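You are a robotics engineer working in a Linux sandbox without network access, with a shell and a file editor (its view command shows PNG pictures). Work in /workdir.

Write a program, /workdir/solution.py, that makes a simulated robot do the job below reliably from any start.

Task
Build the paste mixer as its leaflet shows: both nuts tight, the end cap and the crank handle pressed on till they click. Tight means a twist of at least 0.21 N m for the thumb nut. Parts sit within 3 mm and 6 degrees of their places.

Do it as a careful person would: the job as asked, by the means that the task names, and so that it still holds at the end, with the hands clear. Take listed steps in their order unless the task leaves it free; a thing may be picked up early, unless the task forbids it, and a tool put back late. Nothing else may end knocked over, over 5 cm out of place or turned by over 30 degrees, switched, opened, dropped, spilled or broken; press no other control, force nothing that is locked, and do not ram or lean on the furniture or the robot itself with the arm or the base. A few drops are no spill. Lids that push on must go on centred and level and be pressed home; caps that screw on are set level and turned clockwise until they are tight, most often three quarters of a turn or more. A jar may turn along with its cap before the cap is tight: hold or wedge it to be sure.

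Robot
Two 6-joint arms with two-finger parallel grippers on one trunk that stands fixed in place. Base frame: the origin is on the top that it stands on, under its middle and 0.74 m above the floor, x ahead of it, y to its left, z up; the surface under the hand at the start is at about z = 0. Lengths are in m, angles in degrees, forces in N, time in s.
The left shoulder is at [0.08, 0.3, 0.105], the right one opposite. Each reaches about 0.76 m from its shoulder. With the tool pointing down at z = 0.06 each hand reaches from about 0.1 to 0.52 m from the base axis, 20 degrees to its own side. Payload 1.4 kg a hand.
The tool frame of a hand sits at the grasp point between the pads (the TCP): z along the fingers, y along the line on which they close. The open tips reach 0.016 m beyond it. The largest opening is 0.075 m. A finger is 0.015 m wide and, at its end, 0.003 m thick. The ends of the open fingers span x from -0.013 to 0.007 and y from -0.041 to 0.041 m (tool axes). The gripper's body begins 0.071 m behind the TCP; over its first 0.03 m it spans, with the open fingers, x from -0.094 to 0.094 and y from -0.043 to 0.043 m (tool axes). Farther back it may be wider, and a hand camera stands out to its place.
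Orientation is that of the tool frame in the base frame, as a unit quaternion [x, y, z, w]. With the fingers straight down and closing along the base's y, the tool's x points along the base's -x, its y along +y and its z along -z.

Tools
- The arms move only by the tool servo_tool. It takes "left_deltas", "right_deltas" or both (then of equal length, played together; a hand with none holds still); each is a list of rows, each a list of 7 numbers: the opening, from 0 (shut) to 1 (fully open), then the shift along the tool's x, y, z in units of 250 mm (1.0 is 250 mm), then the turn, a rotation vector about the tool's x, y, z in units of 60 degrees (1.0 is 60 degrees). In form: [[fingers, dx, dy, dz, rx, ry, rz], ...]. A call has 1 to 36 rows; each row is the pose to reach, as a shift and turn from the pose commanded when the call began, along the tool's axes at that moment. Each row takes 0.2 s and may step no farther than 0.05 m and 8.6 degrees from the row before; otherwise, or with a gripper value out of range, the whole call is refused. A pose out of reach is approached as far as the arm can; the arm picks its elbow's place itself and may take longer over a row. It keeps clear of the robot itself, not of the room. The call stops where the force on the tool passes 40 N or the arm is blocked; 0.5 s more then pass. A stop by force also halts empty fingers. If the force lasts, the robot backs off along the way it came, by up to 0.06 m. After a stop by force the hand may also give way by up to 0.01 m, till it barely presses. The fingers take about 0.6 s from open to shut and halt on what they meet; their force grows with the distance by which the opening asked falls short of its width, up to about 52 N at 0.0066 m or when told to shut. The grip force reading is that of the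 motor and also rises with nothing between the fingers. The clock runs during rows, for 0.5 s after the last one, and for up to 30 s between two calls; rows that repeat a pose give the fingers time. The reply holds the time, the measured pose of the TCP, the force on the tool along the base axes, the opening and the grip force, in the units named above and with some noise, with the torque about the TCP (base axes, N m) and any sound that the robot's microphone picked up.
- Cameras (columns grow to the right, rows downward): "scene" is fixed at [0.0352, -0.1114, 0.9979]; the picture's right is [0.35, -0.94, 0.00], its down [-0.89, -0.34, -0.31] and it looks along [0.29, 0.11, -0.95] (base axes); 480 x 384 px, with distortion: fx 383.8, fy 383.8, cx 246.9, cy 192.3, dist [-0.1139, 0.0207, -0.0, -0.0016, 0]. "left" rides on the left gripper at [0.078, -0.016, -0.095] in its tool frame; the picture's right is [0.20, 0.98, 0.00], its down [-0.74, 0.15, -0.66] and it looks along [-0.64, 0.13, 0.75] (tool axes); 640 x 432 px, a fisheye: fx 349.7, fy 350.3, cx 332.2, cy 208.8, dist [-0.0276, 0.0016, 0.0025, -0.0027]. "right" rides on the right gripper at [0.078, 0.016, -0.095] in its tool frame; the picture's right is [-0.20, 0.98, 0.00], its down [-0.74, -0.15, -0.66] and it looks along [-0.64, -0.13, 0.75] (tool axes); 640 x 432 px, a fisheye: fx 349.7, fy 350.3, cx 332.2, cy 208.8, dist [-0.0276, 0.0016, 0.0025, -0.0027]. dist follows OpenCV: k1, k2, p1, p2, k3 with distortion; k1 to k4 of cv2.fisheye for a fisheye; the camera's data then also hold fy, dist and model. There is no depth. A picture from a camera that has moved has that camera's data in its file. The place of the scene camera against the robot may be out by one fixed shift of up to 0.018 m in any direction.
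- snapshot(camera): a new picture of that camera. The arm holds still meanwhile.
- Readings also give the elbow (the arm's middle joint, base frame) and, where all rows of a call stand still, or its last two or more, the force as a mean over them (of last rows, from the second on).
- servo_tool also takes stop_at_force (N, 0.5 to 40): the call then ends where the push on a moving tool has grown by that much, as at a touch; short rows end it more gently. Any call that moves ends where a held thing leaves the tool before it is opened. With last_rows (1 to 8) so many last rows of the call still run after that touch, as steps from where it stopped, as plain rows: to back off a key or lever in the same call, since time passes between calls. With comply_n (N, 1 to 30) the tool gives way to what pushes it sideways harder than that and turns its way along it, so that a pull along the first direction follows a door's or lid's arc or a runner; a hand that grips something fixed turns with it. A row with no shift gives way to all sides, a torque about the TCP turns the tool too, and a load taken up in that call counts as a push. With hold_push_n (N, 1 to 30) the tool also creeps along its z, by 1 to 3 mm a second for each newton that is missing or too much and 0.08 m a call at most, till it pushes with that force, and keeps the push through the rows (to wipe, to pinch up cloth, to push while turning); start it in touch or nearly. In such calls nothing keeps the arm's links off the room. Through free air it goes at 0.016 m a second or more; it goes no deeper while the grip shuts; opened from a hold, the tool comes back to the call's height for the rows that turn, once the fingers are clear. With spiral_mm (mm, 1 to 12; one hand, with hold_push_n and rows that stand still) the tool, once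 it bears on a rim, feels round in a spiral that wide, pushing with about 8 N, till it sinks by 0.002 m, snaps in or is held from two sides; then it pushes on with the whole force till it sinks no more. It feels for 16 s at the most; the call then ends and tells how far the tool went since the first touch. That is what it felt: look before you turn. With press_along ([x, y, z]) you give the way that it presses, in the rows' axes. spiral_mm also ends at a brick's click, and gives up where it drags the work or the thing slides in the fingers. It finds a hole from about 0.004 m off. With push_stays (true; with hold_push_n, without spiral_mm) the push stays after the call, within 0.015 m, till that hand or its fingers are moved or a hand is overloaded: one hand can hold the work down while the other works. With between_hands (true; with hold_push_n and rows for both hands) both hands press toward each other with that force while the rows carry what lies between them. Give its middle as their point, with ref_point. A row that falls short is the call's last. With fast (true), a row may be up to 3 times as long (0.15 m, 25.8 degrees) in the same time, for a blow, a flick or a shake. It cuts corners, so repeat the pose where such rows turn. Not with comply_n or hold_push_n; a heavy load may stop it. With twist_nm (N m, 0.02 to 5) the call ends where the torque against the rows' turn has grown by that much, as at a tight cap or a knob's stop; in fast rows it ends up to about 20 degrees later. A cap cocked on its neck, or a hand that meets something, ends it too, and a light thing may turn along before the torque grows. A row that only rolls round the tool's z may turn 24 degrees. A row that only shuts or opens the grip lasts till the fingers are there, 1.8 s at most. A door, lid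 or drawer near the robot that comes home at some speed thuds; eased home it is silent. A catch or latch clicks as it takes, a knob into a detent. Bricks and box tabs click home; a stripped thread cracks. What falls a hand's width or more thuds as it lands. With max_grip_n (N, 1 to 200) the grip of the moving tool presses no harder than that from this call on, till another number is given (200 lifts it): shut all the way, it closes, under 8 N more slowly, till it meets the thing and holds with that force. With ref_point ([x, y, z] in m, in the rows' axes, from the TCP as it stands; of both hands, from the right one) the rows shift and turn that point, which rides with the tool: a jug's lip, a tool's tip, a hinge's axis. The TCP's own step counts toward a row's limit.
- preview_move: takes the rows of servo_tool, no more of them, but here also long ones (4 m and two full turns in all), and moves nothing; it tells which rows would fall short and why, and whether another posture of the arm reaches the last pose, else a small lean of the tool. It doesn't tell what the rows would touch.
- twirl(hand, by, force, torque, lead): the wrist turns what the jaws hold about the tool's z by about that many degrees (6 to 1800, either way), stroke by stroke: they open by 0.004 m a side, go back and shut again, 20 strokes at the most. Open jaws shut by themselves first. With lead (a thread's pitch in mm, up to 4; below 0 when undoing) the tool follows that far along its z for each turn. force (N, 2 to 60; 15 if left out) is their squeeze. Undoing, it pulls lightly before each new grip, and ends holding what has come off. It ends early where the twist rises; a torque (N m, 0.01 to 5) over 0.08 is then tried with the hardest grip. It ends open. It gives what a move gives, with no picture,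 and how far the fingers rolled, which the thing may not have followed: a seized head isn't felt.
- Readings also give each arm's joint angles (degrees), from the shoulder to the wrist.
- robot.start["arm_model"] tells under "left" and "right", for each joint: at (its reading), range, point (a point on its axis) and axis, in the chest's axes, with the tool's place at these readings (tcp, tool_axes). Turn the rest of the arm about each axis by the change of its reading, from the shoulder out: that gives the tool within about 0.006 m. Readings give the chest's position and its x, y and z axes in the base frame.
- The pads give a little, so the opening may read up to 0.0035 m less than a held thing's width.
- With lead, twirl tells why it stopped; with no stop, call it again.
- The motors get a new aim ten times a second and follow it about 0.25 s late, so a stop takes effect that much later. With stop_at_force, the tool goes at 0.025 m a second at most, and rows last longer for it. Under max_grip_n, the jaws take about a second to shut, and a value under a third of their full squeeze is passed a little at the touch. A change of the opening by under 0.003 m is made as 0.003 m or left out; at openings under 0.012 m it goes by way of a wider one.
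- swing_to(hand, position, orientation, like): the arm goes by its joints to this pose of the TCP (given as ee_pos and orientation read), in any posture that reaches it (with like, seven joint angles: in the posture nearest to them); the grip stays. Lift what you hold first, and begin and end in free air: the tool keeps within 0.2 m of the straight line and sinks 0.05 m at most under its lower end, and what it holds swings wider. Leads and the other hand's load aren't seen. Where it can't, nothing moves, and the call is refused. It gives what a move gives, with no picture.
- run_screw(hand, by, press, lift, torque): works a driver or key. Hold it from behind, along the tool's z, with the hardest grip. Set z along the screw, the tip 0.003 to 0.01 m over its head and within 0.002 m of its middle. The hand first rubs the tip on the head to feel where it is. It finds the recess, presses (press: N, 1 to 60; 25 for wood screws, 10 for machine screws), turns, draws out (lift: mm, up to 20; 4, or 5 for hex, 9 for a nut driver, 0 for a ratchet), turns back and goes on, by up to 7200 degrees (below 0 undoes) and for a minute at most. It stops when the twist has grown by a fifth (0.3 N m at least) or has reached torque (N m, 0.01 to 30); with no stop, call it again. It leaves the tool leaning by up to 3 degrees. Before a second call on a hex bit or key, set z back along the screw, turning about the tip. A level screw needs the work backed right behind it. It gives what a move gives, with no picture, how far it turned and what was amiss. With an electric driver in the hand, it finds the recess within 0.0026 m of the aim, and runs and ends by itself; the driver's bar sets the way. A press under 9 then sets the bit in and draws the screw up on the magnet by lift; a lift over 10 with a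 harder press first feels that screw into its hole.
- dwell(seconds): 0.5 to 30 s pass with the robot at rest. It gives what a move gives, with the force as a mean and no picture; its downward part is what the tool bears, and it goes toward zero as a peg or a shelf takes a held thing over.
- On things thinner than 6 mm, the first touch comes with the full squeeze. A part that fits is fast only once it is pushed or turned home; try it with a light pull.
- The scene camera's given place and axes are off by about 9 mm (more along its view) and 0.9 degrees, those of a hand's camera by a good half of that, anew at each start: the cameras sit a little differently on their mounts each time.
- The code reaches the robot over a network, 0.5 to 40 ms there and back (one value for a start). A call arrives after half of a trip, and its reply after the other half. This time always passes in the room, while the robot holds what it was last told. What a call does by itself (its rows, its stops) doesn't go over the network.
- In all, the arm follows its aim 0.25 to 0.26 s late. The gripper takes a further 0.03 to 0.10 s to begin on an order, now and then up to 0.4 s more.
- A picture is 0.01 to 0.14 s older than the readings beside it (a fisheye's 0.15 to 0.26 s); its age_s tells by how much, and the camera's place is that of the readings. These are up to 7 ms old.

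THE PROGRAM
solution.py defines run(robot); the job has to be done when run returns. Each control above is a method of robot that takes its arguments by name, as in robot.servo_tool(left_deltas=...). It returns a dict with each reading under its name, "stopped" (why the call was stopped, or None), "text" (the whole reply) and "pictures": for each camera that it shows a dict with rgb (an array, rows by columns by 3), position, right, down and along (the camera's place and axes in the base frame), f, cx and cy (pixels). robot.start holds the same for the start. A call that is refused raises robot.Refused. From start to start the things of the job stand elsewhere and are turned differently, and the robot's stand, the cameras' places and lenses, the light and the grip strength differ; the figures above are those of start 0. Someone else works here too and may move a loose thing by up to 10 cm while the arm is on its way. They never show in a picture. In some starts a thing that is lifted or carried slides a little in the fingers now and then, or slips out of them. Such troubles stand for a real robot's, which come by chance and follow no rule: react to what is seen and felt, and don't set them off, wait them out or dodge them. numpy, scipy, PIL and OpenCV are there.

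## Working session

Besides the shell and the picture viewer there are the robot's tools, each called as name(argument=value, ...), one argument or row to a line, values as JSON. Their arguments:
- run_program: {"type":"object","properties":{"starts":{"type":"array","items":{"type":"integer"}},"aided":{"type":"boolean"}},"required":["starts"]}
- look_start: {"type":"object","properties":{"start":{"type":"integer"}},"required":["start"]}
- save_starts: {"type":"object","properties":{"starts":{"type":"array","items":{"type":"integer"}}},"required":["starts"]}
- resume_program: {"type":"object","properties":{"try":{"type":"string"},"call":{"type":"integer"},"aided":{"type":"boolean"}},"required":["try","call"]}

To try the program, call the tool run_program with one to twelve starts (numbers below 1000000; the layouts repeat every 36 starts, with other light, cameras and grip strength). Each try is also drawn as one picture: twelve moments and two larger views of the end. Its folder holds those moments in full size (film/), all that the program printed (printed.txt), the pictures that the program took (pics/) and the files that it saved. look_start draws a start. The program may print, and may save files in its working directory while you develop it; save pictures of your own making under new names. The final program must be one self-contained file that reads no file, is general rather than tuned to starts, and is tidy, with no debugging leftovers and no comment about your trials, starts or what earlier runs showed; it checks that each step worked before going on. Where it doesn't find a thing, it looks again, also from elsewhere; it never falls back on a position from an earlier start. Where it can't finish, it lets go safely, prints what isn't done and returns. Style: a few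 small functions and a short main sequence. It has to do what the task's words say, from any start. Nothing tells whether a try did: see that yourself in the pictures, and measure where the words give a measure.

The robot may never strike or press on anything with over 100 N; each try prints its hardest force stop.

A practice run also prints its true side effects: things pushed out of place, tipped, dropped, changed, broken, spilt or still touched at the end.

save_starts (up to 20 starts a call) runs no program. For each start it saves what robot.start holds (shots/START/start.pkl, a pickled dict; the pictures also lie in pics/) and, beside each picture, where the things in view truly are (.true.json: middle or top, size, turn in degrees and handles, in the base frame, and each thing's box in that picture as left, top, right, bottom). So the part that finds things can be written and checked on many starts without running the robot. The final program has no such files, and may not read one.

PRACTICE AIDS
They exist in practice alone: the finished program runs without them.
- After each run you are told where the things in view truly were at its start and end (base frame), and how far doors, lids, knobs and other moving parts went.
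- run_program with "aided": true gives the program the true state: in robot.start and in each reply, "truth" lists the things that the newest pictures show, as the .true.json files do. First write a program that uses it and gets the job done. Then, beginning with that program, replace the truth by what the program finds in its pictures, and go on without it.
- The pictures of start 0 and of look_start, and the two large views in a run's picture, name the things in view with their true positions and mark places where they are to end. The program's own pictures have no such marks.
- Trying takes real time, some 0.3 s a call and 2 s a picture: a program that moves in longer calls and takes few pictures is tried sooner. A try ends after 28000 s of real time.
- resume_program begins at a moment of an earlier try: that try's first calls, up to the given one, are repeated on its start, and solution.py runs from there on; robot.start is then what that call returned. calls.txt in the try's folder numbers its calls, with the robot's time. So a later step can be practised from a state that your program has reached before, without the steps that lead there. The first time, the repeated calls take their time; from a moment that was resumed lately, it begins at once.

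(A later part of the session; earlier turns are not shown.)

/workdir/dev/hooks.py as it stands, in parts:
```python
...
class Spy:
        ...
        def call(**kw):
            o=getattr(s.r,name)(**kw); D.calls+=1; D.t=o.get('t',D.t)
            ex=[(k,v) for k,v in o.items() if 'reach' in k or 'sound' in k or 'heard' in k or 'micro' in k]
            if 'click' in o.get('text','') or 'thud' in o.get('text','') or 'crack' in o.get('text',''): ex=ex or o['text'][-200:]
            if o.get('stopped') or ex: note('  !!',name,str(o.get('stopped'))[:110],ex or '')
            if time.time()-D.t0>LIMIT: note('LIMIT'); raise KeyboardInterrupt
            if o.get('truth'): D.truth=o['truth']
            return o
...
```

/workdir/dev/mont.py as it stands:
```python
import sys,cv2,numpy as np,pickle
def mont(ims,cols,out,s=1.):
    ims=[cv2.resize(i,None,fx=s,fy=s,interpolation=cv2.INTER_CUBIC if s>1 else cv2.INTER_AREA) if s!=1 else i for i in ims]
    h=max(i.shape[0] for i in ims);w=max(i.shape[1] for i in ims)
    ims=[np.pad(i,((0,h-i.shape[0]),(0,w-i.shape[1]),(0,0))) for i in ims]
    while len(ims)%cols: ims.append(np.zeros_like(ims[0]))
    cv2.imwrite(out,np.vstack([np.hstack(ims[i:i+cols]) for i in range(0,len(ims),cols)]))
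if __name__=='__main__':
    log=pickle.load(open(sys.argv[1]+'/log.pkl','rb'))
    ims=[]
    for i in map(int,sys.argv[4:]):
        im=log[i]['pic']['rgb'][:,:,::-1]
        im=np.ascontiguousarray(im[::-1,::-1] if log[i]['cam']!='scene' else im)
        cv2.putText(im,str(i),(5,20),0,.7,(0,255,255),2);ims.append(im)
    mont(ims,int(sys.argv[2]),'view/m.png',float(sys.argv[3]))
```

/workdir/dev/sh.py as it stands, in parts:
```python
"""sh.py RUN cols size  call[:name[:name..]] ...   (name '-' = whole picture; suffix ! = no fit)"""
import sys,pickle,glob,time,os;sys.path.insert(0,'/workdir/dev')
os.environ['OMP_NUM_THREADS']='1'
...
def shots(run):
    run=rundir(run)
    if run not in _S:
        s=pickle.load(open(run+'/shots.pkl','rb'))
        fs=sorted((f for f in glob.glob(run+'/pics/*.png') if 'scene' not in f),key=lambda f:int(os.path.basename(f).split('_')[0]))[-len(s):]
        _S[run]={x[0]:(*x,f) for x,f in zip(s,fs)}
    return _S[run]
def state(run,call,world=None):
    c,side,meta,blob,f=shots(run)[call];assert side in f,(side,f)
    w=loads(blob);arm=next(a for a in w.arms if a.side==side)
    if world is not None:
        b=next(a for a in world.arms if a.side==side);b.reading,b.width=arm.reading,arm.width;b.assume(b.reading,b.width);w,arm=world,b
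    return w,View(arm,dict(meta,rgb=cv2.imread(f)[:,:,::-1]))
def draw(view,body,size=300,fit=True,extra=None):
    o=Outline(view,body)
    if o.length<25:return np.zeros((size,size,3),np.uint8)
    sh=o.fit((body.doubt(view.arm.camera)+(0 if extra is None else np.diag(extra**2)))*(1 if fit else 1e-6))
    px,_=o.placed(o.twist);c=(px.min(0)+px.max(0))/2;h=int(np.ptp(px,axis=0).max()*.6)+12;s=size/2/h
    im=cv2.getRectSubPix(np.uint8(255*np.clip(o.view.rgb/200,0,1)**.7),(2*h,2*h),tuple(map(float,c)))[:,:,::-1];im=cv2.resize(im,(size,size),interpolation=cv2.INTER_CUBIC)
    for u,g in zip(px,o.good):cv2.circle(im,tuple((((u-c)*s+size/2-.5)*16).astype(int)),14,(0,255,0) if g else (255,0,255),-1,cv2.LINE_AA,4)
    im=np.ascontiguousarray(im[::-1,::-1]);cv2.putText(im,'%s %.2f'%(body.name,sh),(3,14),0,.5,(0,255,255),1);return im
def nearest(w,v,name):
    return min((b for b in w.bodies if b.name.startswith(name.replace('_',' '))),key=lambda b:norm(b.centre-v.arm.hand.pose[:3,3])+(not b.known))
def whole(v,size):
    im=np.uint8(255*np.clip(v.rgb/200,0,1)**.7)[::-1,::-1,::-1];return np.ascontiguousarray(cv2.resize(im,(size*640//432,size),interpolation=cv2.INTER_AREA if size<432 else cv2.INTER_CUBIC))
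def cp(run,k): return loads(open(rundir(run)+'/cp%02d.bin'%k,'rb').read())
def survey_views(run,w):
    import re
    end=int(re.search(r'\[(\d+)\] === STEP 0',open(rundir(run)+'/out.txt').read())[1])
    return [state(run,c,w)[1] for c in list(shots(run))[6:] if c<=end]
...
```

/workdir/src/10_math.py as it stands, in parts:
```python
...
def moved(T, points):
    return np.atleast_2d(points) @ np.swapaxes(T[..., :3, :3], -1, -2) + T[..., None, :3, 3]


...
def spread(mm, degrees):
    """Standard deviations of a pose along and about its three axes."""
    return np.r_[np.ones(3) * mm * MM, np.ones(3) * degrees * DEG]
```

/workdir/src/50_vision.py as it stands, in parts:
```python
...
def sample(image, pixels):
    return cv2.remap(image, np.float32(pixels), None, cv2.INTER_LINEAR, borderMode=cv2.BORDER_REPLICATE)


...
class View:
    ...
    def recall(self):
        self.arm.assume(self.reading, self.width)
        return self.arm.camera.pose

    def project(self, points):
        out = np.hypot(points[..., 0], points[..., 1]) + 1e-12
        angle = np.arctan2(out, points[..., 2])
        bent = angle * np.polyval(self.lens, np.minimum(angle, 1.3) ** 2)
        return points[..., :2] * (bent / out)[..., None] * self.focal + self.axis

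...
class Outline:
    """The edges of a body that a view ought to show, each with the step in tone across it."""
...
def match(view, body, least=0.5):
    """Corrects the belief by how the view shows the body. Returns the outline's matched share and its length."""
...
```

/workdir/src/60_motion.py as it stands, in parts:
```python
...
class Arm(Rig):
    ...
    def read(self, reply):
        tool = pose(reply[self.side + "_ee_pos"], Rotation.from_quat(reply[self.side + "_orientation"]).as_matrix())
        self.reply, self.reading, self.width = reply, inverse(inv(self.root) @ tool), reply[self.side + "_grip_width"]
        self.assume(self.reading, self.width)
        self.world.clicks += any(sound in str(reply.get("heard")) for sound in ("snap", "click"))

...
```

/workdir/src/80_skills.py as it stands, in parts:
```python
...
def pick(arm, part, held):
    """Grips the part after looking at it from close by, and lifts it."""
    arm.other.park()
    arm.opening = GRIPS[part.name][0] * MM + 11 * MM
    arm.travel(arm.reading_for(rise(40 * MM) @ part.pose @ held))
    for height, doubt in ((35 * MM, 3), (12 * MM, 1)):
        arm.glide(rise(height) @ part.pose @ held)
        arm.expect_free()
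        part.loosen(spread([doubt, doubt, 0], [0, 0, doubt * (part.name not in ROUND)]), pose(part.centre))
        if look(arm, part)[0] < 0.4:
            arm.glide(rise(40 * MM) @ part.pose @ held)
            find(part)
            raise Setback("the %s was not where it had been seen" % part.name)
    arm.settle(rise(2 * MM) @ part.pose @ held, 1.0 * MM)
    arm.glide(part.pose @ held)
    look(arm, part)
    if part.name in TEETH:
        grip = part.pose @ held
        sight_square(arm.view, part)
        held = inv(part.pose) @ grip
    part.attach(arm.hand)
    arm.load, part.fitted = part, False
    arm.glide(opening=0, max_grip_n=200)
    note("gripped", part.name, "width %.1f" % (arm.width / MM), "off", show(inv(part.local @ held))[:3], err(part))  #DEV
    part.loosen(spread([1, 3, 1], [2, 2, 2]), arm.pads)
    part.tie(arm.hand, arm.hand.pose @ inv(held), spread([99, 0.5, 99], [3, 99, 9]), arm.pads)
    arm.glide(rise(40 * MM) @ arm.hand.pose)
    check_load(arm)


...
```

View /workdir/view/m.png

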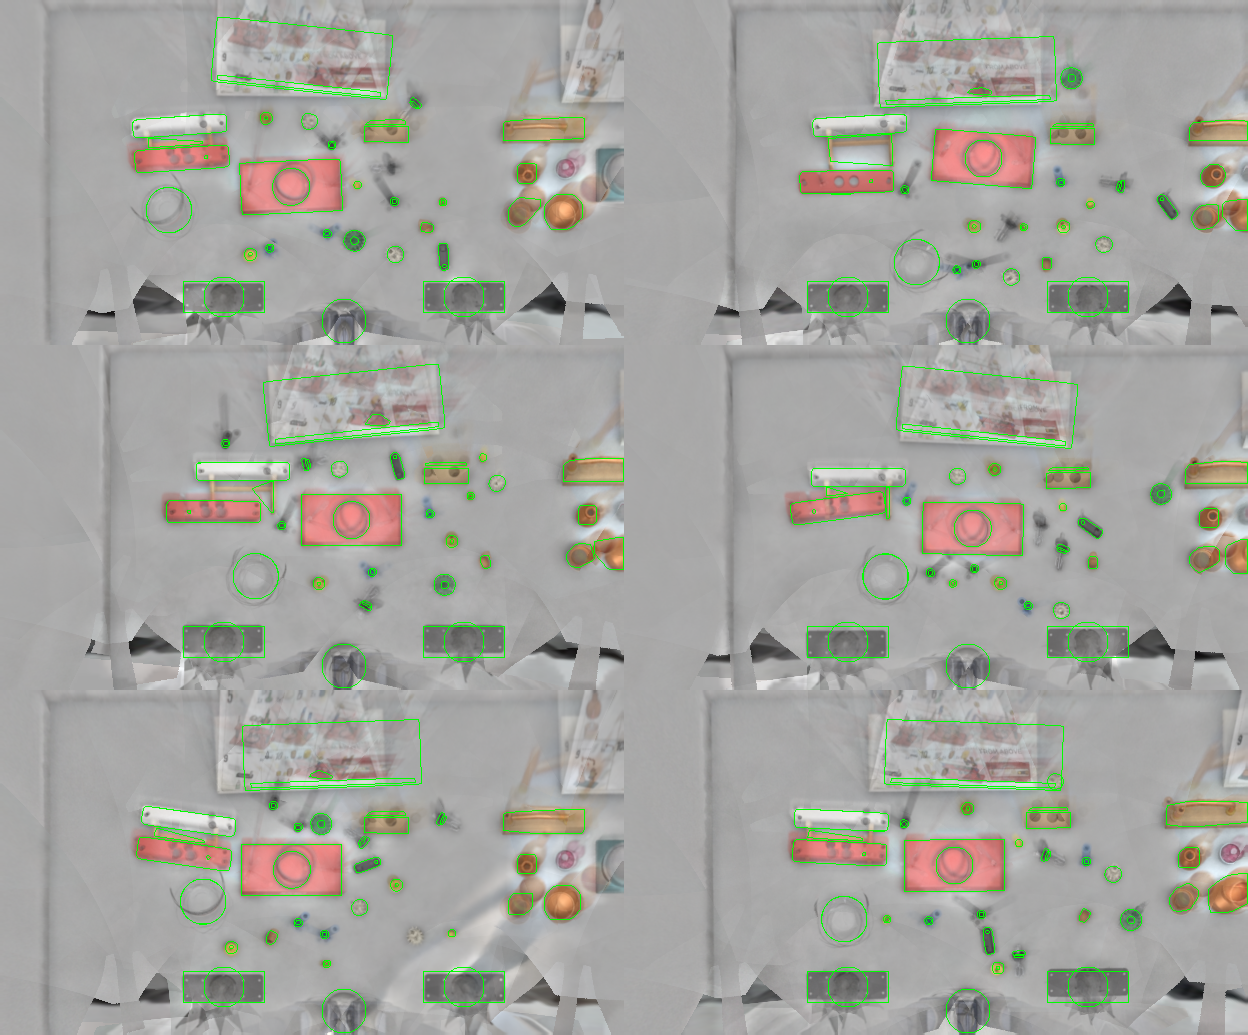

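```bash
cd /workdir && for s in 0 1 2 3 6 7 8 9 11; do echo "#$s $(grep 'locate' runs/023_start$s/out.txt | head -34| sed -E 's/locate //; s/^\[([0-9]+)\]/\1/' | grep -v -E '\[0\.(8[1-9]|9[0-9]?)\]|\[1.0\]' | tr '\n' ';' | sed 's/0\././g; s/, / /g; s/116 //g')"; done; python3 - <<'E'
import sys;sys.path.insert(0,'dev')
from sh import *
import json,re
ims=[]
for s,pl in ((0,(.38,-.106)),(1,(.233,-.097)),(7,(.338,-.186)),(7,(.278,-.237)),(3,(.156,-.063)),(6,(.189,-.179))):
    r='runs/023_start%d'%s
    w=cp(r,0);vs=survey_views(r,w);p=np.array([*pl,.013]);c=[]
    for v in vs:
        x=moved(inv(v.recall()),p);px=v.project(x)
        if sample(v.clear,px[None])[0,0]>.9:c.append((norm(x),px[0],v))
    for d,px,v in sorted(c,key=lambda a:a[0])[:3]:
        im=cv2.getRectSubPix(np.uint8(255*np.clip(v.rgb/200,0,1)**.7),(110,110),tuple(map(float,px)))[::-1,::-1,::-1];ims.append(cv2.resize(im,(200,200),interpolation=cv2.INTER_CUBIC))
mont(ims,6,'view/m.png')
E
```

```text
#0 108 deck [.97 .97];108 cover [.88 .98];108 bowl [.77 .0 .0 .0 .0 .31];108 drive gear [.88 .88 .89 .88];108 crank [.88 .7];108 beater [.51 .98];108 beater [.0 .0 .0 .0 .0 .0];108 small gear [.0 .7 .7 .72 .0 .0 .76 .78 .77 .0];108 small gear [.0 .0 .7 .7 .72 .0 .0 .0];108 handle [1.0 .78];346 beater [.42 .9];
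#1 108 deck [.99 .99];108 cover [.88 .94];108 drive gear [.87 .87 .88 .89];108 crank [.93 .82];108 beater [.29 .3 .0 .0 .0 .0];108 beater [.31 .95];108 small gear [.76 .78 .76 .74 .74 .76 .0 .0 .0 .0];108 small gear [.73 .74 .76 .0 .0 .0 .0 .0];108 nut [.75 .0 .0 .0 .0 .0];108 handle [1.0 .79];249 deck [.99 .99];376 beater [.0 .0 .0 .0 .0];416 beater [.0 .0 .0 .0 .27 .0];509 beater [.31 .96];533 beater [.41 .91];842 small gear [.0 .0 .0 .0 .0];935 small gear [.73 .73 .76 .0 .0 .0 .0 .0];
#2 108 deck [.95 .96];108 cover [.91 .98];108 stand [.45 .84];108 bowl [.76 .0 .0 .0 .0 .0];108 drive gear [.78 .74 .73 .78 .0 .0];108 crank [.63 .83];108 beater [.97 .53];108 beater [.96 .43];108 small gear [.0 .8 .76 .77];108 small gear [.0 .76 .77 .75 .0 .0 .0 .0];108 nut [.65 .0 .0 .0 .0 .19];108 handle [.77 .99];108 cap [.72 .74 .0 .0 .0 .0];108 bush [.54 .0 .0 .0 .0 .0];267 bush [.0 .0 .0 .0 .0 .0];363 bush [.54 .0 .0 .0 .0 .0];372 bush [.73 .0 .0 .0 .0 .0];385 bush [.33 .0 .0 .0 .0 .0];394 bush [.0 .0 .85];409 bush [.31 .0 .0 .0 .0 .0];418 bush [.0 .0 .0 .0 .0 .0];
#3 108 deck [.94 .94];108 cover [.76 .85];108 bowl [.69 .0 .0 .0 .0 .0];108 drive gear [.76 .76 .74 .74];108 crank [.94 .83];108 beater [.97 .51];108 beater [.95 .56];108 small gear [.75 .73 .73 .65 .65 .66 .0 .0 .0 .0];108 small gear [.65 .65 .66 .0 .0 .0 .0 .0];108 handle [1.0 .8];355 beater [.88 .0];
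#6 108 deck [.96 .96];108 cover [.88 .98];108 stand [.41 .97];108 drive gear [.87 .86 .84 .85];108 crank [.74 .89];108 beater [.98 .45];108 beater [.51 .96];108 small gear [.0 .0 .73 .76 .74 .0 .0 .0];108 small gear [.0 .0 .0 .0 .0 .0];108 handle [.76 1.0];475 small gear [.0 .0 .0];568 small gear [.0 .0 .0 .0 .0 .0];577 small gear [.0 .0 .0 .0 .0 .0];670 small gear [.0 .0 .0 .0 .0 .0];680 small gear [.0 .0 .0 .0 .0 .0];773 small gear [.0 .0 .0 .0 .0 .0];783 small gear [.0 .0 .0 .0 .0];876 small gear [.0 .0 .0 .0 .0 .0];885 small gear [.0 .0 .0 .0 .0 .0];978 small gear [.0 .0 .0 .0 .0 .0];
#7 108 deck [.87 .86];108 cover [.9 .99];108 bowl [.67 .0 .0 .0 .0 .08];108 drive gear [.91 .9 .91 .93];108 crank [.93 .75];108 beater [.51 .62 .23 .0 .0 .0 .0];108 beater [.22 .0 .0 .0 .0 .0];108 small gear [.77 .77 .77 .0 .73 .71 .71 .0 .0 .0];108 small gear [.0 .73 .71 .71 .0 .0 .0 .0];108 handle [.67 .98];310 beater [.51 .69 .0 .0 .29 .0 .0];355 beater [.0 .0 .0 .0 .0 .0];448 beater [.56 .57 .0 .0 .0 .0 .0];461 beater [.0 .0 .0 .0 .0 .0];470 beater [.0 .0 .0 .0 .0 .0];563 beater [.54 .53 .0 .0 .0 .0 .0];572 beater [.0 .36 .3 .0 .0 .0 .0];665 beater [.58 .46 .0 .0 .0 .0 .0];678 beater [.95 .0];
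#8 108 deck [.94 .95];108 cover [.9 .97];108 stand [.41 .48 .93];108 bowl [.78 .0 .0 .0 .0 .0];108 drive gear [.84 .86 .86 .85];108 crank [.91 .76];108 beater [.97 .43];108 beater [.93 .44];108 small gear [.0 .0 .83 .83 .86];108 small gear [.0 .0 .0 .0 .78 .78 .79 .0];108 handle [.8 1.0];212 bowl [.75 .68 .0 .0 .0 .0];
#9 108 deck [.97 .98];108 cover [.87 .95];108 bowl [.73 .0 .0 .0 .0 .0];108 drive gear [.87 .88 .91 .88];108 crank [.78 .88];108 short sleeve [.77];108 beater [.47 .94];108 beater [.97 .76];108 small gear [.0 .74 .74 .77 .0 .74 .71 .71 .0 .0];108 small gear [.0 .0 .74 .71 .71 .0 .0 .0];108 handle [.82 1.0];
#11 108 deck [.9 .91];108 cover [.91 .98];108 stand [.43 .99];108 bowl [.79 .0 .0 .0 .1 .0];108 drive gear [.86 .85 .85 .85];108 crank [.83 .96];108 beater [.47 .9];108 beater [.39 .67 .0 .0 .0 .0 .0];108 small gear [.67 .65 .65 .69 .68 .7 .0 .0 .0 .0];108 small gear [.67 .65 .65 .0 .0 .0 .0 .0];108 handle [.73 1.0];309 beater [.45 .89];326 beater [.42 .89];343 beater [.0 .34 .91];
```

View /workdir/view/m.png

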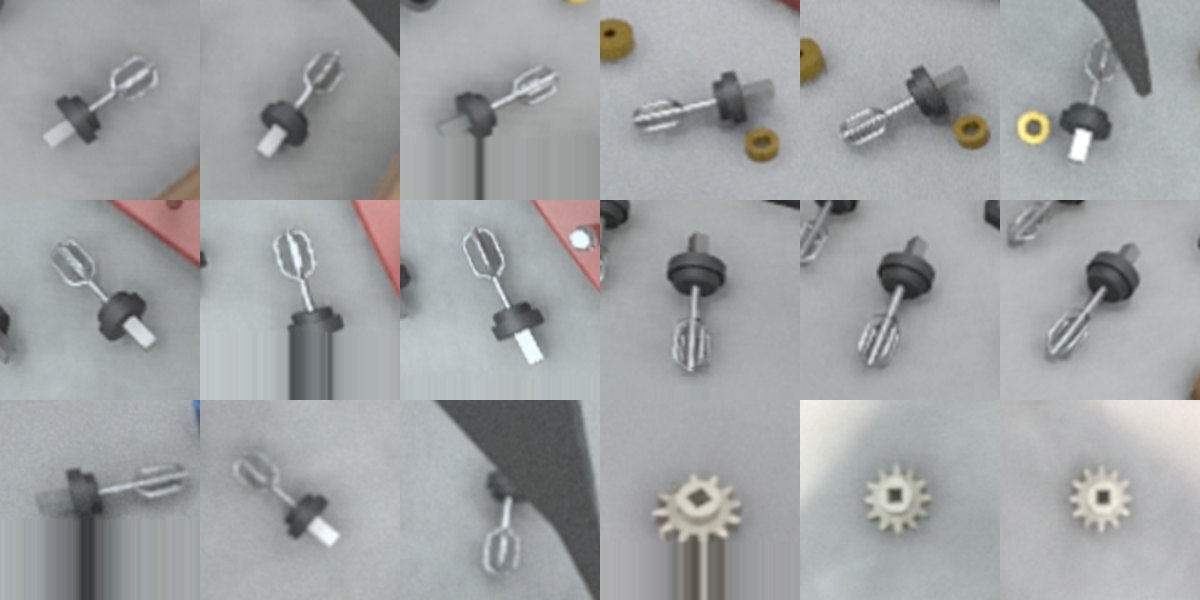

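```bash
cd /workdir && for s in 3 7 8 11 2; do echo "#$s"; grep -B3 "not where" runs/023_start$s/out.txt | grep plan | cut -c1-80; done; python3 - <<'E'
import sys;sys.path.insert(0,'dev')
from sh import *
import re
ims=[]
for s in (3,7,8):
    r='runs/023_start%d'%s;L=open(r+'/out.txt').read().splitlines();done=set()
    for i,l in enumerate(L):
        if 'not where' in l:
            pl=[x for x in L[:i] if '] plan ' in x][-1];c0=int(re.match(r'\[(\d+)',pl)[1]);name=l.split('the ')[1].split(' was')[0]
            if name in done or (s==7 and name=='beater'):continue
            done.add(name)
            for c in [c for c in shots(r) if c>c0][:2]:
                w,v=state(r,c);b=nearest(w,v,name);im=draw(v,b,250,extra=spread([3,3,0],0));cv2.putText(im,'%d:%d'%(s,c),(3,244),0,.5,(0,255,255),1);ims.append(im);print(s,c,Outline(v,b).length)
for s,c0 in ((11,296),(2,372)):
    r='runs/023_start%d'%s
    fs=sorted((f for f in glob.glob(r+'/pics/*.png') if 'scene' not in f),key=lambda f:int(os.path.basename(f).split('_')[0]))
    print(os.listdir(r),[os.path.basename(f)[:-4] for f in fs if c0-5<int(os.path.basename(f).split('_')[0])<c0+30])
    for f in [f for f in fs if int(os.path.basename(f).split('_')[0])>c0][:2]:
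        ims.append(np.ascontiguousarray(cv2.imread(f)[10:260,200:450][::-1,::-1]))
mont(ims,5,'view/m.png')
E
```

```text
#3
[339] plan beater left cost 5.4 stop 4 tilt 83
#7
[297] plan beater right cost 2.5 2 tilt 63
[665] plan beater right cost 2.3 2 tilt 48
[1497] plan short sleeve left cost 0.7 2 tilt 10
#8
[200] plan bowl left cost 0.5 2 tilt 14
#11
[295] plan beater left cost 5.5 stop 5 tilt 93
[309] plan beater right cost 2.4 2 tilt 38
[326] plan beater right cost 2.5 2 tilt 38
#2
[372] plan bush right cost 3.5 2 tilt 40
3 342 167.4428670374659
3 344 181.83156927302156
7 1501 286.25023463471314
7 1505 0.0
8 203 378.8770139215355
8 205 263.41439770087993
['.link', 'cp03.bin', 'solution.py', 'cp02.bin', 'cp05.bin', 'cp04.bin', 'cp06.bin', 'cp00.bin', 'printed.txt', 'out.txt', 'pics', 'cp01.bin'] ['297_left', '301_right', '303_right', '306_right', '309_right', '313_right', '316_right', '325_right']
['.link', 'cp03.bin', 'solution.py', 'cp02.bin', 'cp04.bin', 'cp00.bin', 'printed.txt', 'out.txt', 'pics', 'cp01.bin'] ['369_right', '372_right', '376_right', '379_right', '382_right', '385_right', '388_right', '391_right', '395_right', '398_right']
```

View /workdir/view/m.png

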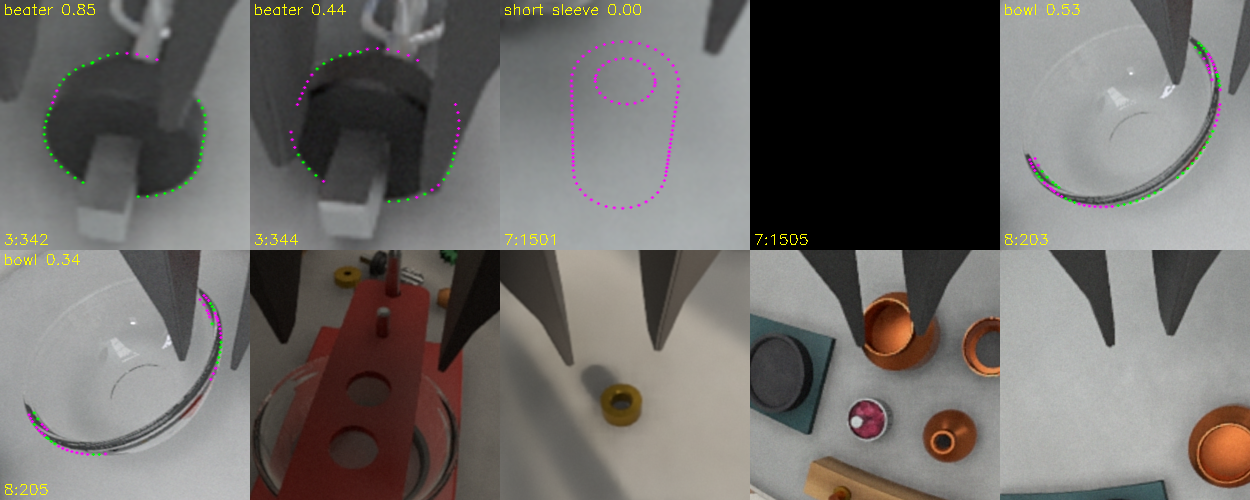

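```bash
cd /workdir && st(){ awk "/=== STEP $2 /{f=1} /=== STEP $(($2+1)) /{f=0} f" runs/023_start$1/out.txt; }; st 3 7 | tail -1; st 3 6 | tail -1; st 3 8 | awk '/ rub /{n++; if(n%5!=1)next} !/held/' | cut -c1-150| head -30; echo; st 7 7 | tail -1; st 7 8 | awk '/ rub /{n++; if(n%10!=1)next} !/held/' | cut -c1-150 | head -26; st 7 8 | tail -8 | cut -c1-150; echo; st 1 8 | grep -E "sunk|plan|square" | head -12 | cut -c1-150
```

```text
[441] FITTED drive gear 0.90 [ 0.3 -1.4 -0.7 0.2 0.3 -0.1] | err [-1.3 -0.2 -0.9] tilt 0/0 dyaw -0
[410] FITTED beater 0.95 [ 1.9 -0.2 1.3 0.2 -0.9 -0. ] | err [-0.5 0.7 -0.4] tilt 1/0 dyaw -36
[441] === STEP 8 small gear t 451 real 1126 cpu 79
[441] plan small gear left cost 0.8 2 tilt 30
[449] square ['0.73', '0.63', '0.62'] | err [-0.5 1.5 -0.5] tilt 0/0 dyaw 0
[450] gripped small gear width 18.4 off [ 0.5 1.4 -2.6] | err [ 1.4 0. -1.8] tilt 0/0 dyaw -1
[455] parent 0.84 [ 18.5 0.5 -50. -0. 0.2 104.9] | err [-0.4 -0.1 -1.5] tilt 0/0 dyaw -36
[460] jolt beater 0.62 -> 0.82
[460] parent 0.82 [ 18.3 -0.8 -50. 0.3 0.5 104.8] | err [-0.3 -1.3 -1.6] tilt 1/0 dyaw -36
[466] sunk [ 1.2 -1.1 17.2] twist 0 [2.4, -2.3, 4.3] | err [0.9 0.1 0.1] tilt 0/1 dyaw -0
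[467] rub [ 2.6 1. 17.4 0.3 -0.4 0.3]
[472] rub [-1.1 1.3 17.2 0.3 0.3 0.1]
[486] sunk [ 0.5 -1.8 17.6] twist -4 [-0.3, -0.9, 2.7] | err [ 0.7 -0.2 -0.5] tilt 0/0 dyaw -0
[487] rub [ 3.5 1.8 17.5 0.2 -0.6 -3.6]
[492] rub [-2.1 3. 17.5 0.5 0.2 -3.9]
[503] sunk [ 1.3 -1. 18.2] twist 4 [1.4, -1.4, 2.7] | err [-0.3 -0.6 0.1] tilt 0/0 dyaw -0
[504] rub [ 3.3 2.6 17.9 0.2 -0.7 4.3]
[509] rub [-3.9 8.5 17.7 1.1 0.7 4.1]
[519] sunk [ 0.8 -1.4 17.6] twist -8 [1.1, -0.7, 5.8] | err [ 0.2 -0. -0.5] tilt 0/0 dyaw -0
[520] rub [ 2.9 1.7 17.2 0.3 -0.2 -7.8]
[525] rub [-1.7 3.1 17.9 0.2 0.6 -8.3]
[536] sunk [ 0.5 -0.6 18. ] twist 8 [1.0, -0.4, 3.3] | err [ 0.5 -0.6 0.9] tilt 0/1 dyaw -0
[537] rub [ 2.7 2.5 18. 0.1 -0.9 8.6]
[542] rub [-2.2 3. 18.1 0.2 0.5 8.1]
[553] sunk [ 0.6 -1.1 17.8] twist -12 [0.9, -1.2, 4.5] | err [-0.1 -1.3 -0.3] tilt 0/1 dyaw -0
[554] rub [ 3.3 1.1 17.4 0.3 -0.4 -11.8]
[559] rub [ -1.6 2.6 18.5 0.4 0.3 -12.2]
[569] sunk [ 0.5 -1.3 18.3] twist 12 [0.1, -1.8, 3.2] | err [-0.8 -0.4 0.3] tilt 0/0 dyaw -0
[570] rub [ 1.9 3.2 17.6 0.3 -0.6 12.2]
[577] sunk [1.5 0.2 0.3] twist 12 [1.7, -2.4, 4.2] | err [-0.6 0.1 0.3] tilt 0/1 dyaw -0
[580] FITTED small gear 0.81 [ 1.6 0.7 0.7 -0.7 -0.2 12.5] | err [-1.2 0.1 0.6] tilt 0/0 dyaw 0

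[740] FITTED drive gear 0.89 [-0. -0.7 -0.5 -0.1 -0. -0. ] | err [ 0.3 -0.5 -0.8] tilt 0/0 dyaw 0
[740] === STEP 8 small gear t 819 real 1435 cpu 94
[740] plan small gear right cost 0.6 2 tilt 20
[750] square ['0.74', '0.62', '0.62'] | err [ 0.8 1.3 -0.5] tilt 0/0 dyaw -0
[751] gripped small gear width 18.4 off [-1.8 -0.3 -2.9] | err [-0. 0.3 -1.4] tilt 0/0 dyaw -0
[756] parent 0.93 [ 18.3 0.5 -50. 0. 0.1 134.9] | err [ 0.5 -0.7 -1.8] tilt 0/0 dyaw 44
[761] parent 0.96 [ 18.2 0.2 -50. 0. -0.3 134.9] | err [ 0.3 -1.2 -1.8] tilt 0/0 dyaw 44
[763] sunk [ 0.4 -0.7 17.2] twist 0 [0.6, 1.0, 4.0] | err [-0.4 -0.9 -1.1] tilt 1/1 dyaw -0
[764] rub [ 1.3 2. 16.9 0.4 -0.5 0.1]
[782] sunk [ 0.5 -0. 16.9] twist -4 [1.8, 1.2, 6.7] | err [ 0. -0.2 -0.3] tilt 1/0 dyaw -0
[783] rub [ 1.1 2.3 17.3 0.3 -0.4 -3.8]
[800] sunk [ 0.7 -1.2 17.4] twist 4 [0.7, 0.8, 5.1] | err [ 0.7 0.7 -0.9] tilt 1/1 dyaw -1
[801] rub [ 2.1 1.6 17.5 0.4 -0.2 4.2]
[818] sunk [ 1.4 0.3 18. ] twist -8 [1.6, 1.4, 4.1] | err [ 0.2 0.1 -0.2] tilt 1/1 dyaw -1
[819] rub [ 2.5 4.2 18.1 0.5 -0.8 -7.7]
[837] sunk [ 1.3 -0.1 17.6] twist 8 [-0.1, 1.7, 5.0] | err [ 0.6 -0.6 -0.6] tilt 1/0 dyaw -1
[838] rub [ 2.4 2. 17.6 0.4 -0.4 8.2]
[856] sunk [ 1.8 -0.1 17.6] twist -12 [0.7, 0.2, 3.5] | err [ 0.3 -0.3 -0.6] tilt 1/1 dyaw -1
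[857] rub [ 2.5 2.9 17.7 0.7 -0.9 -11.7]
[873] sunk [ 0.2 -0.1 17.6] twist 12 [1.1, 0.9, 4.6] | err [ 0.3 -0.4 -0.6] tilt 1/1 dyaw -0
[874] rub [ 0.5 2.9 17.4 0.3 -0.4 12.3]
[891] sunk [ 0.8 -0.1 17.7] twist -16 [1.9, 1.1, 3.7] | err [-0. -1. 0.5] tilt 1/1 dyaw -0
[892] rub [ 1. 2.1 18.3 0.5 -0.4 -15.9]
[908] sunk [ 0. -1.1 18. ] twist 16 [3.7, 3.8, 6.5] | err [1.2 0.2 0.8] tilt 1/1 dyaw -1
[909] rub [ 0.1 1.5 17.6 0.2 -0.3 16.1]
[926] sunk [ 2.1 -0.4 17.8] twist -20 [1.4, 1.6, 5.7] | err [ 0.3 -1. -0.4] tilt 2/1 dyaw -0
[927] rub [ 3.4 3.1 18.2 0.7 -0.9 -19.7]
[1456] rub [-4. 0.4 18.3 0.3 0.9 7.9]
[1457] rub [ 6.3 1.8 11.4 0.9 -1.3 8.5]
[1459] sunk [1.6 0.5 8. ] twist 8 [2.2, -2.6, 6.4] | err [ 0.1 -1.2 1. ] tilt 0/0 dyaw -1
[1460] rub [ 3.4 1.6 8. 0.3 -0.5 8.5]
[1461] rub [-1. -0.8 8.2 0. 0.4 8. ]
[1462] rub [ 3.3 3.2 2.6 1.2 -0.9 8.3]
[1463] sunk [1.1 1.3 0.6] twist 8 [4.1, -3.7, 5.7] | err [-0.2 0. 0.7] tilt 0/1 dyaw -1
[1466] FITTED small gear 0.77 [ 0.3 1.3 1.1 -0.4 -0. 8.2] | err [ 0.3 -0.6 1.1] tilt 0/0 dyaw -1

[606] plan small gear left cost 0.8 2 tilt 30
[617] square ['0.65', '0.46', '0.55'] | err [ 3.7 -1.9 -0.5] tilt 0/0 dyaw 1
[631] sunk [-1.3 0.7 17.4] twist 0 [1.8, -1.2, 1.5] | err [ 1.2 2.8 -0.6] tilt 1/1 dyaw 1
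[649] sunk [-1.9 0. 17.3] twist -4 [5.8, -6.3, 4.4] | err [ 0.7 2.5 -0.7] tilt 1/1 dyaw 1
[669] sunk [-2.2 -0. 17.2] twist 4 [4.8, -5.2, 5.4] | err [2. 1.7 0.3] tilt 1/1 dyaw 1
[690] sunk [-2.2 -1.5 16.8] twist -8 [0.9, -1.6, 2.7] | err [ 1.7 2.1 -0.1] tilt 1/1 dyaw 1
[708] sunk [-2.2 -1.2 16.5] twist 8 [1.7, -2.1, 4.4] | err [ 1.9 1.9 -0.5] tilt 1/1 dyaw 1
[729] sunk [-2.3 -0.7 16. ] twist -12 [-4.1, 4.1, -0.3] | err [ 2.1 1.4 -1. ] tilt 1/2 dyaw 1
[746] sunk [-1.9 -0.6 16.5] twist 12 [1.1, -2.2, 5.1] | err [ 0.6 2.1 -0.4] tilt 1/2 dyaw 1
[766] sunk [-2.6 -1.9 16.2] twist -16 [2.8, -2.2, 4.5] | err [ 2.2 1.6 -0.7] tilt 1/2 dyaw 1
[782] sunk [-2.1 -1.2 16.4] twist 16 [1.9, -1.6, 4.9] | err [ 0.7 2.6 -0.6] tilt 1/2 dyaw 1
[799] sunk [-2.9 -1.5 16.8] twist -20 [1.9, -2.4, 4.0] | err [ 2.4 2.2 -0.1] tilt 1/2 dyaw 1
```

```bash
cd /workdir && for s in 0 1 3 6 7 8 9 11; do echo "#$s"; grep -E "gripped beater|FITTED beater|plan beater" runs/023_start$s/out.txt | sed -E 's/off \[[^]]*\]//; s/beater //' | cut -c1-110; done;  st(){ awk "/=== STEP $2 /{f=1} /=== STEP $(($2+1)) /{f=0} f" runs/023_start$1/out.txt; }; st 1 3 | cut -c1-150; st 1 4 | cut -c1-150
```

```text
#0
[284] plan right cost 7.6 stop 4 tilt 103
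[294] gripped width 7.0  | err [ 1.6 -3.6 -0.2] tilt 83/83 dyaw -0
[302] plan right cost 3.3 2 tilt 68
[312] gripped width 7.0  | err [-1.4 -3.2 -1.4] tilt 82/84 dyaw 0
[337] FITTED 0.86 [ 2.3 -0.1 -0.6 0.2 -0.5 -0.2] | err [-0.6 2.2 -2.4] tilt 1/0 dyaw -0
[346] plan right cost 2.0 2 tilt 43
[356] gripped width 7.0  | err [ 0.1 0. -0. ] tilt 83/83 dyaw 0
[389] FITTED 0.90 [ 0.3 0.1 0.3 0.5 -0.4 -0. ] | err [ 0. -0.2 -1.5] tilt 1/0 dyaw -1
#1
[327] plan right cost 2.0 2 tilt 53
[339] gripped width 7.0  | err [-1.1 1.4 0.2] tilt 84/83 dyaw -0
[366] FITTED 0.95 [ 1.7 1.4 -0.3 -0. -1.7 0.1] | err [-1. -0.7 -1.8] tilt 2/0 dyaw 1
[509] plan right cost 3.8 2 tilt 78
[521] gripped width 7.0  | err [ 1.1 -2.3 -1.5] tilt 83/83 dyaw -0
[533] plan right cost 4.3 2 tilt 82
[543] gripped width 9.9  | err [ 0.7 -1.9 -0.5] tilt 82/81 dyaw -9
[575] FITTED 0.86 [ 2.1 0.7 -0.2 0.4 -0.5 -0.3] | err [-0.7 2.6 -1.7] tilt 1/0 dyaw 45
#3
[302] plan left cost 2.5 2 tilt 43
[314] gripped width 7.0  | err [-3.1 -1.7 -1.5] tilt 83/83 dyaw -1
[339] FITTED 0.97 [ 2.3 -0.3 2.1 -0.7 -0.6 0. ] | err [-1.5 0.8 0.4] tilt 1/0 dyaw 1
[339] plan left cost 5.4 stop 4 tilt 83
[355] plan left cost 5.4 stop 5 tilt 83
[369] gripped width 7.0  | err [ -7.7 -10. -1.6] tilt 84/83 dyaw 1
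[377] plan left cost 1.9 2 tilt 38
[387] gripped width 9.7  | err [ 1.2 0.5 -0.6] tilt 83/82 dyaw 13
[410] FITTED 0.95 [ 1.9 -0.2 1.3 0.2 -0.9 -0. ] | err [-0.5 0.7 -0.4] tilt 1/0 dyaw -36
#6
[314] plan right cost 2.1 2 tilt 38
[324] gripped width 7.0  | err [-0.5 -0.6 -0.2] tilt 84/83 dyaw 0
[355] FITTED 1.00 [ 0.3 0.7 -0.2 1.1 -0.6 0. ] | err [-0. 0. -1.9] tilt 1/0 dyaw -0
[355] plan right cost 6.1 stop 5 tilt 83
[366] gripped width 7.0  | err [ 3.7 -0.4 -0.4] tilt 83/83 dyaw 1
[374] plan left cost 2.7 2 tilt 38
[386] gripped width 7.0  | err [ 2.3 0.8 -1.1] tilt 83/84 dyaw -1
[409] FITTED 1.00 [ 1.6 -0.6 1.5 -0.8 -0.7 -0.2] | err [-1.1 1. 0.1] tilt 1/0 dyaw -0
#7
[297] plan right cost 2.5 2 tilt 63
[310] plan right cost 3.6 2 tilt 78
[321] gripped width 6.8  | err [ 0.2 -4.2 -1. ] tilt 83/84 dyaw -2
[345] FITTED 0.92 [ 2.9 -1.1 -0.7 0.1 -1.1 0. ] | err [-0.3 2.2 -2.4] tilt 1/0 dyaw -1
[448] plan right cost 2.4 2 tilt 63
[665] plan right cost 2.3 2 tilt 48
[678] plan right cost 2.4 2 tilt 63
[690] gripped width 9.9  | err [-0.4 -5. -0.5] tilt 82/81 dyaw 8
[714] FITTED 0.92 [ 2.1 -0.6 -0.7 -0.2 -0.3 -0.1] | err [-0.4 0.3 -2.4] tilt 1/0 dyaw 44
#8
[317] plan right cost 5.1 3 tilt 83
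[328] gripped width 6.9  | err [ 2.6 -1.9 -0.7] tilt 83/83 dyaw 1
[355] FITTED 0.88 [ 3.4 2.1 -0.1 0.3 -0.7 -0.2] | err [-2.9 1. -1.6] tilt 1/0 dyaw -0
[355] plan right cost 2.3 2 tilt 63
[365] gripped width 7.1  | err [-0.4 -5. -0.9] tilt 83/83 dyaw -0
[389] FITTED 0.88 [ 2.1 0.2 -0.5 -0.1 -0.9 -0.2] | err [-0.3 0.3 -2.2] tilt 1/0 dyaw -0
#9
[296] plan left cost 1.9 2 tilt 53
[306] gripped width 7.0  | err [-2. -0.6 -0.5] tilt 83/83 dyaw 1
[332] FITTED 0.91 [ 1. 0. -0.6 -0.4 0.7 0.3] | err [ 0.5 0.6 -2.2] tilt 0/0 dyaw 0
[332] plan right cost 6.8 stop 5 tilt 93
[344] gripped width 7.0  | err [ 2.9 -2.9 0.1] tilt 82/83 dyaw -1
[352] plan left cost 2.7 2 tilt 43
[363] gripped width 7.0  | err [-0.2 1.1 -1.4] tilt 83/83 dyaw -1
[384] FITTED 0.97 [ 1. -0.6 -0. -0.2 -0.1 0.1] | err [-0.5 -0.1 -1.5] tilt 1/0 dyaw 0
#11
[295] plan left cost 5.5 stop 5 tilt 93
[309] plan right cost 2.4 2 tilt 38
[326] plan right cost 2.5 2 tilt 38
[343] plan right cost 2.5 2 tilt 38
[356] gripped width 6.9  | err [142.1 169.3 -1. ] tilt 83/83 dyaw 24
[380] FITTED 1.00 [ 3.1 -0.2 1.8 0.4 -1.2 0.1] | err [-37.2 3.2 0.1] tilt 2/0 dyaw 0
[380] plan right cost 4.2 2 tilt 73
[221] === STEP 3 deck t 227 real 276 cpu 20
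[221] plan deck left cost 6.0 stop 8 tilt 0
[235] gripped deck width 53.6 off [ 0.6 -1.4 -0.9] | err [ 0.6 -5.5 1.6] tilt 1/0 dyaw -0
[237] held 0.94 [-0. -0.1 -0.1 0. -0. -0.3] w 53.6 | err [ 1.2 -4.2 3. ] tilt 2/1 dyaw 0
[238] !! servo_tool stopped in row 6 (left hand): the held thing left the tool; the commanded pose is now the measured one
[238] SETBACK stopped in row 6 (left hand): the held thing left the tool; the commanded pose is now the measured one
[240] drift [-0.6 0.6 3.1 0.1 0.1 -0.6]
[241] after [-0.2 0.3 0.1 0.1 0.1 -0.5]
[249] locate deck [0.99, 0.99]
[249] plan deck right cost 2.0 2 tilt 30
[262] gripped deck width 53.1 off [-1.1 -0.2 -1.5] | err [ 0.9 -2.9 1.6] tilt 3/3 dyaw -0
[264] held 0.96 [ 0.1 -0. -0.2 0.6 -0.2 -0.4] w 53.1 | err [ 1.3 -3.3 1.9] tilt 1/1 dyaw -0
[267] held 0.98 [ 0.1 0. -0.1 -0. -0.6 0. ] w 53.1 | err [ 1.4 -0.8 1.4] tilt 1/1 dyaw -0
[276] held 0.98 [-0. 0. -0. 0. -0.1 -0.1] w 53.1 | err [ 0.7 -0.2 1.9] tilt 0/0 dyaw 1
[288] sunk [-0.4 -0.4 1.2] twist 0 [4.6, 0.8, 5.8] | err [ 0.7 -0.5 1.2] tilt 1/0 dyaw 1
[291] FITTED deck 0.99 [0.8 0. 1.5 0.7 0.3 0. ] | err [ 1.9 -0.1 1.5] tilt 1/0 dyaw 0
[291] === STEP 4 bush t 297 real 347 cpu 24
[291] plan bush right cost 1.8 2 tilt 10
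[303] gripped bush width 16.8 off [-1. 0.4 -1. ] | err [ 2.4 1.4 -0.1] tilt 0/0
[305] held 0.68 [ 0.2 -0.2 -0.3 0.1 -0.7 -0. ] w 16.8 | err [2.2 0.4 0.2] tilt 0/1
[308] held 0.65 [ 0.1 0.1 -0.1 0.2 -0.7 -0. ] w 16.8 | err [ 1.9 0.4 -0. ] tilt 1/1
[313] held 0.70 [ 0.1 0.1 -0.1 0. -0.4 0. ] w 16.8 | err [ 0.4 0.4 -0.1] tilt 1/1
[324] sunk [-0. 0.5 -0.2] twist 0 [2.8, 2.0, 4.7] | err [ 0.5 -0.5 -0.1] tilt 1/1
[327] FITTED bush 0.43 [-0.5 0.1 0.3 -0.2 -0.5 0.2] | err [0. 0.4 0.4] tilt 1/0
```

```bash
cd /workdir && cat > dev/st.sh <<'E'
#!/bin/bash
# st.sh RUN START STEP
awk "/=== STEP $3 /{f=1} /=== STEP $(($3+1)) /{f=0} f" /workdir/runs/$1_start$2/out.txt | sed -E 's/servo_tool //; s/; the commanded pose is now the measured one//; s/\[ /[/g'
E
chmod +x dev/st.sh; for a in "0 13" "0 14" "3 13" "3 14" "9 13" "9 14" "1 13" "1 14" "7 13"; do echo "#$a"; dev/st.sh 023 $a | grep -E "stroke|drags|tighten|!!" | sed -E 's/^\[[0-9]+\] tighten ([-0-9.]+) \[[^]]*\] \[([^]]*)\]/T\1(\2)/; s/0\././g; s/, / /g; s/\.0([ )])/\1/g' | tr '\n' ' '; echo; done; dev/st.sh 023 7 13 | head -8 | cut -c1-140;  dev/st.sh 023 0 16 | head -8 | cut -c1-140; dev/st.sh 023 1 6 | grep -A3 -B2 "not in the" | cut -c1-140; dev/st.sh 023 1 8 | grep -A3 -B5 "not in the" | cut -c1-140
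```

```text
#0 13
[710] stroke left cost 3.1 tilt 5 degrees 180 [747] drags [.07 .08 .08 .04 .08 .08 .08 .08 .07 .09 .05 .12 .3] [-.3 -.2 .8] | err [-51.8 -173.3 113.8] tilt 1/0 T.30(-31) T.43(-31) T.55(-31) 
#0 14
[784] stroke left cost 4.4 tilt 25 degrees 140 [826] drags [.08 .06 .05 .05 .06 .06 .09 .09 .11  .08 .08 .07 .1 .07 .3] [.3 .2 2.1] | err [-.2 1.6 2.1] tilt 1/0 T.31(-64) T.31(-64) T.41(-64) T.55(-65) 
#3 13
[756] stroke left cost 4.1 tilt 20 degrees 140 [799] drags [.06 .05 .05 .07 .08 .09 .09 .12 .08 .07 .04 .05 .11 .09 .08 .31] [.3 .1 2.3] | err [-.1 .2 2.3] tilt 1/0 T.49(-39) 
#3 14
[832] stroke right cost 4.9 tilt 25 degrees 120 [881] drags [.04 .11 .06 .11 .09 .12 .06 .1 .06 .07 .05 .06 .06 .09 .11 .08 .08 .14 .33] [-.8 -.6 1.9] | err [209. .3 1.9] tilt 1/0 T.35(-39) T.59(-39) 
#9 13
[601] stroke left cost 2.8 tilt 5 degrees 200 [632] drags [.1 .09 .05 .05 .06 .08 .05 .07 .07 .06 .14 .27] [.2 -.3 3.1] | err [.5 .2 3.1] tilt 1/0 T.47(-148 129) T.45(-151 129) 
#9 14
[665] stroke left cost 4.4 tilt 15 degrees 120 [714] drags [.06 .09 .09 .08 .08 .06 .1 .1 .05 .06 .1 .06 .09 .09 .01 .07 -.05 .11 .25] [-.4 -.3 1.9] | err [.4 -.4 1.9] tilt 1/0 T.32(-151 141) T.55(-151 137) 
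#1 13
[1419] stroke left cost 4.6 tilt 20 degrees 120 [1470] !! stopped in row 7 (left hand): the held thing left the tool [1472] !! stopped in row 6 (left hand): the held thing left the tool [1478] drags [.07 .04 .08 .09 .1 .09 .11 .09 .14 .06 .07 .11 .08 .04 .13 .05 .03 .17 .06 -.01 .25] [-.3 . 1.1] | err [.4 -1.1 1.1] tilt 1/0 T.44(72 -86) T.20(72 -88) T.55(72 -91) T.51(72 -92) 
#1 14
[1521] stroke right cost 4.4 tilt 25 degrees 140 [1568] !! stopped in row 6 (right hand): the held thing left the tool [1570] drags [.02 .08 .05 .09 .14 .06 .08 .09 .1 .04 .03 .08 .12 .08 .09 .2 .19 -.05 .29] [-.2 -.2 1.1] | err [1.2 .8 1.1] tilt 1/0 T.38(108) T.45(107) 
#7 13
[1641] !! stopped in row 4 (right hand): the held thing left the tool [1684] stroke left cost 3.9 tilt 15 degrees 140 [1726] drags [.09 .06 .08 .1 .09 .11 .03 .09 .06 .06 .1 .07 .1 .08 .07 .24] [-.8 -.8 3. ] | err [-175.6 132.9 116. ] tilt 1/0 T.31(111) T.44(111) T.40(111) 
[1628] === STEP 13 nut t 2013 real 4612 cpu 111
[1628] plan nut right cost 1.2 2 tilt 30
[1640] gripped nut width 28.9 off [0.1 -0.5 0.2] | err [-21.6 282.5 0.2] tilt 0/0
[1641] !! stopped in row 4 (right hand): the held thing left the tool
[1641] SETBACK the nut is not in the fingers
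[1643] drift [-1. 0.7 1.6 -0.1 0.3 0.3]
[1644] after [-0.3 0.4 1.7 -0.1 0.2 -0. ]
[1653] locate nut [0.92]
[889] === STEP 16 cap t 1077 real 2603 cpu 88
[889] plan cap right cost 1.8 2 tilt 40
[905] gripped cap width 0.0 off [-11.2 0.9 -5.8] | -
[906] SETBACK the cap is not in the fingers
[916] locate cap [1.0]
[916] plan cap left cost 1.3 2 tilt 10
[928] gripped cap width 16.7 off [-0.8 1.2 -0.3] | -
[930] held 1.00 [0.2 0.3 -0.5 0.2 -0.2 0.1] w 16.7 | -
[509] plan beater right cost 3.8 2 tilt 78
[521] gripped beater width 7.0 off [-0.3 0.3 0. ] | err [1.1 -2.3 -1.5] tilt 83/83 dyaw -0
[522] SETBACK the beater is not in the fingers
[523] !! stopped in row 1 (right hand): the held thing left the tool
[524] drift [-1.6 0. 1.4 0.3 0.1 -0.1]
[525] after [-1.4 0.1 1.1 0.2 0. -0.1]
[809] SETBACK the small gear does not go down
[812] held 0.38 [-0. 0. -0. 0. -0. 0.] w 18.6 | err [-1.8 -0.8 -1.3] tilt 0/1 dyaw 0
[816] plan small gear left cost 1.8 2 tilt 50
[829] square ['0.38', '0.56', '0.49'] | err [5.7 1.2 -0.4] tilt 0/0 dyaw 0
[830] gripped small gear width 0.0 off [1.6 1.2 0.5] | err [14.9 0.3 7.4] tilt 2/0 dyaw 30
[831] SETBACK the small gear is not in the fingers
[842] locate small gear [0.0, 0.0, 0.0, 0.0, 0.0]
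[935] locate small gear [0.73, 0.73, 0.76, 0.0, 0.0, 0.0, 0.0, 0.0]
[935] plan small gear left cost 1.7 2 tilt 50
```

```bash
cd /workdir && cat > dev/mv.py <<'E'
"""mv.py RUN cols size  start:call[:name[!]] ...  (nearest shot at or before the call)"""
import sys;sys.path.insert(0,'/workdir/dev')
from sh import *
ims=[];size=int(sys.argv[3])
for a in sys.argv[4:]:
    s,c,*names=a.split(':');r='/workdir/runs/%s_start%s'%(sys.argv[1],s);c=max(k for k in shots(r) if k<=int(c));w,v=state(r,c)
    for n in names or ['-']:
        if n=='-': im=whole(v,size)
        elif n=='c': im=np.ascontiguousarray(cv2.resize(whole(v,432)[132:,160:460],(size,size),interpolation=cv2.INTER_CUBIC))
        else: im=draw(v,nearest(w,v,n.strip('!')),size,n[-1]!='!')
        cv2.putText(im,'%s:%d'%(s,c),(3,size-6),0,.5,(0,255,255),1);ims.append(im)
mont(ims,int(sys.argv[2]),'/workdir/view/m.png')
E
dev/st.sh 023 1 8 | head -12 | cut -c1-130; python3 dev/mv.py 023 5 250 0:895:c 0:904:c 1:617:small 1:620:small 1:623:small:beater 1:829:c 3:452:small 3:455:small:beater
```

```text
[606] === STEP 8 small gear t 658 real 1336 cpu 88
[606] plan small gear left cost 0.8 2 tilt 30
[617] square ['0.65', '0.46', '0.55'] | err [3.7 -1.9 -0.5] tilt 0/0 dyaw 1
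[618] gripped small gear width 18.6 off [-0.9 -0.5 -0.9] | err [4.1 -0.1 -0.4] tilt 0/0 dyaw 1
[620] held 0.39 [0. 0. -0.1 -0. 0. -0. ] w 18.6 | err [4.1 -1.3 0.7] tilt 0/1 dyaw 1
[623] held 0.37 [-0.2 0. 0.4 -0.1 0. -0. ] w 18.6 | err [1.5 2.3 -0.1] tilt 1/0 dyaw 0
[623] parent 0.94 [18.2 0.2 -50. 0.1 0.1 104.7] | err [0.1 1.1 -1.5] tilt 0/0 dyaw 45
[629] held 0.46 [-0. 0. 0.1 -0. 0. 0. ] w 18.6 | err [0.7 2.1 0.2] tilt 0/0 dyaw 1
[629] parent 0.91 [18.1 0.2 -50. -0.1 0.1 104.6] | err [-0.1 1.3 -1.5] tilt 0/0 dyaw 45
[631] sunk [-1.3 0.7 17.4] twist 0 [1.8, -1.2, 1.5] | err [1.2 2.8 -0.6] tilt 1/1 dyaw 1
[632] rub [2.4 5.2 17. 0.5 -0.4 -0.3]
[633] rub [-2. -2.2 17.6 -0.6 0.5 0.1]
```

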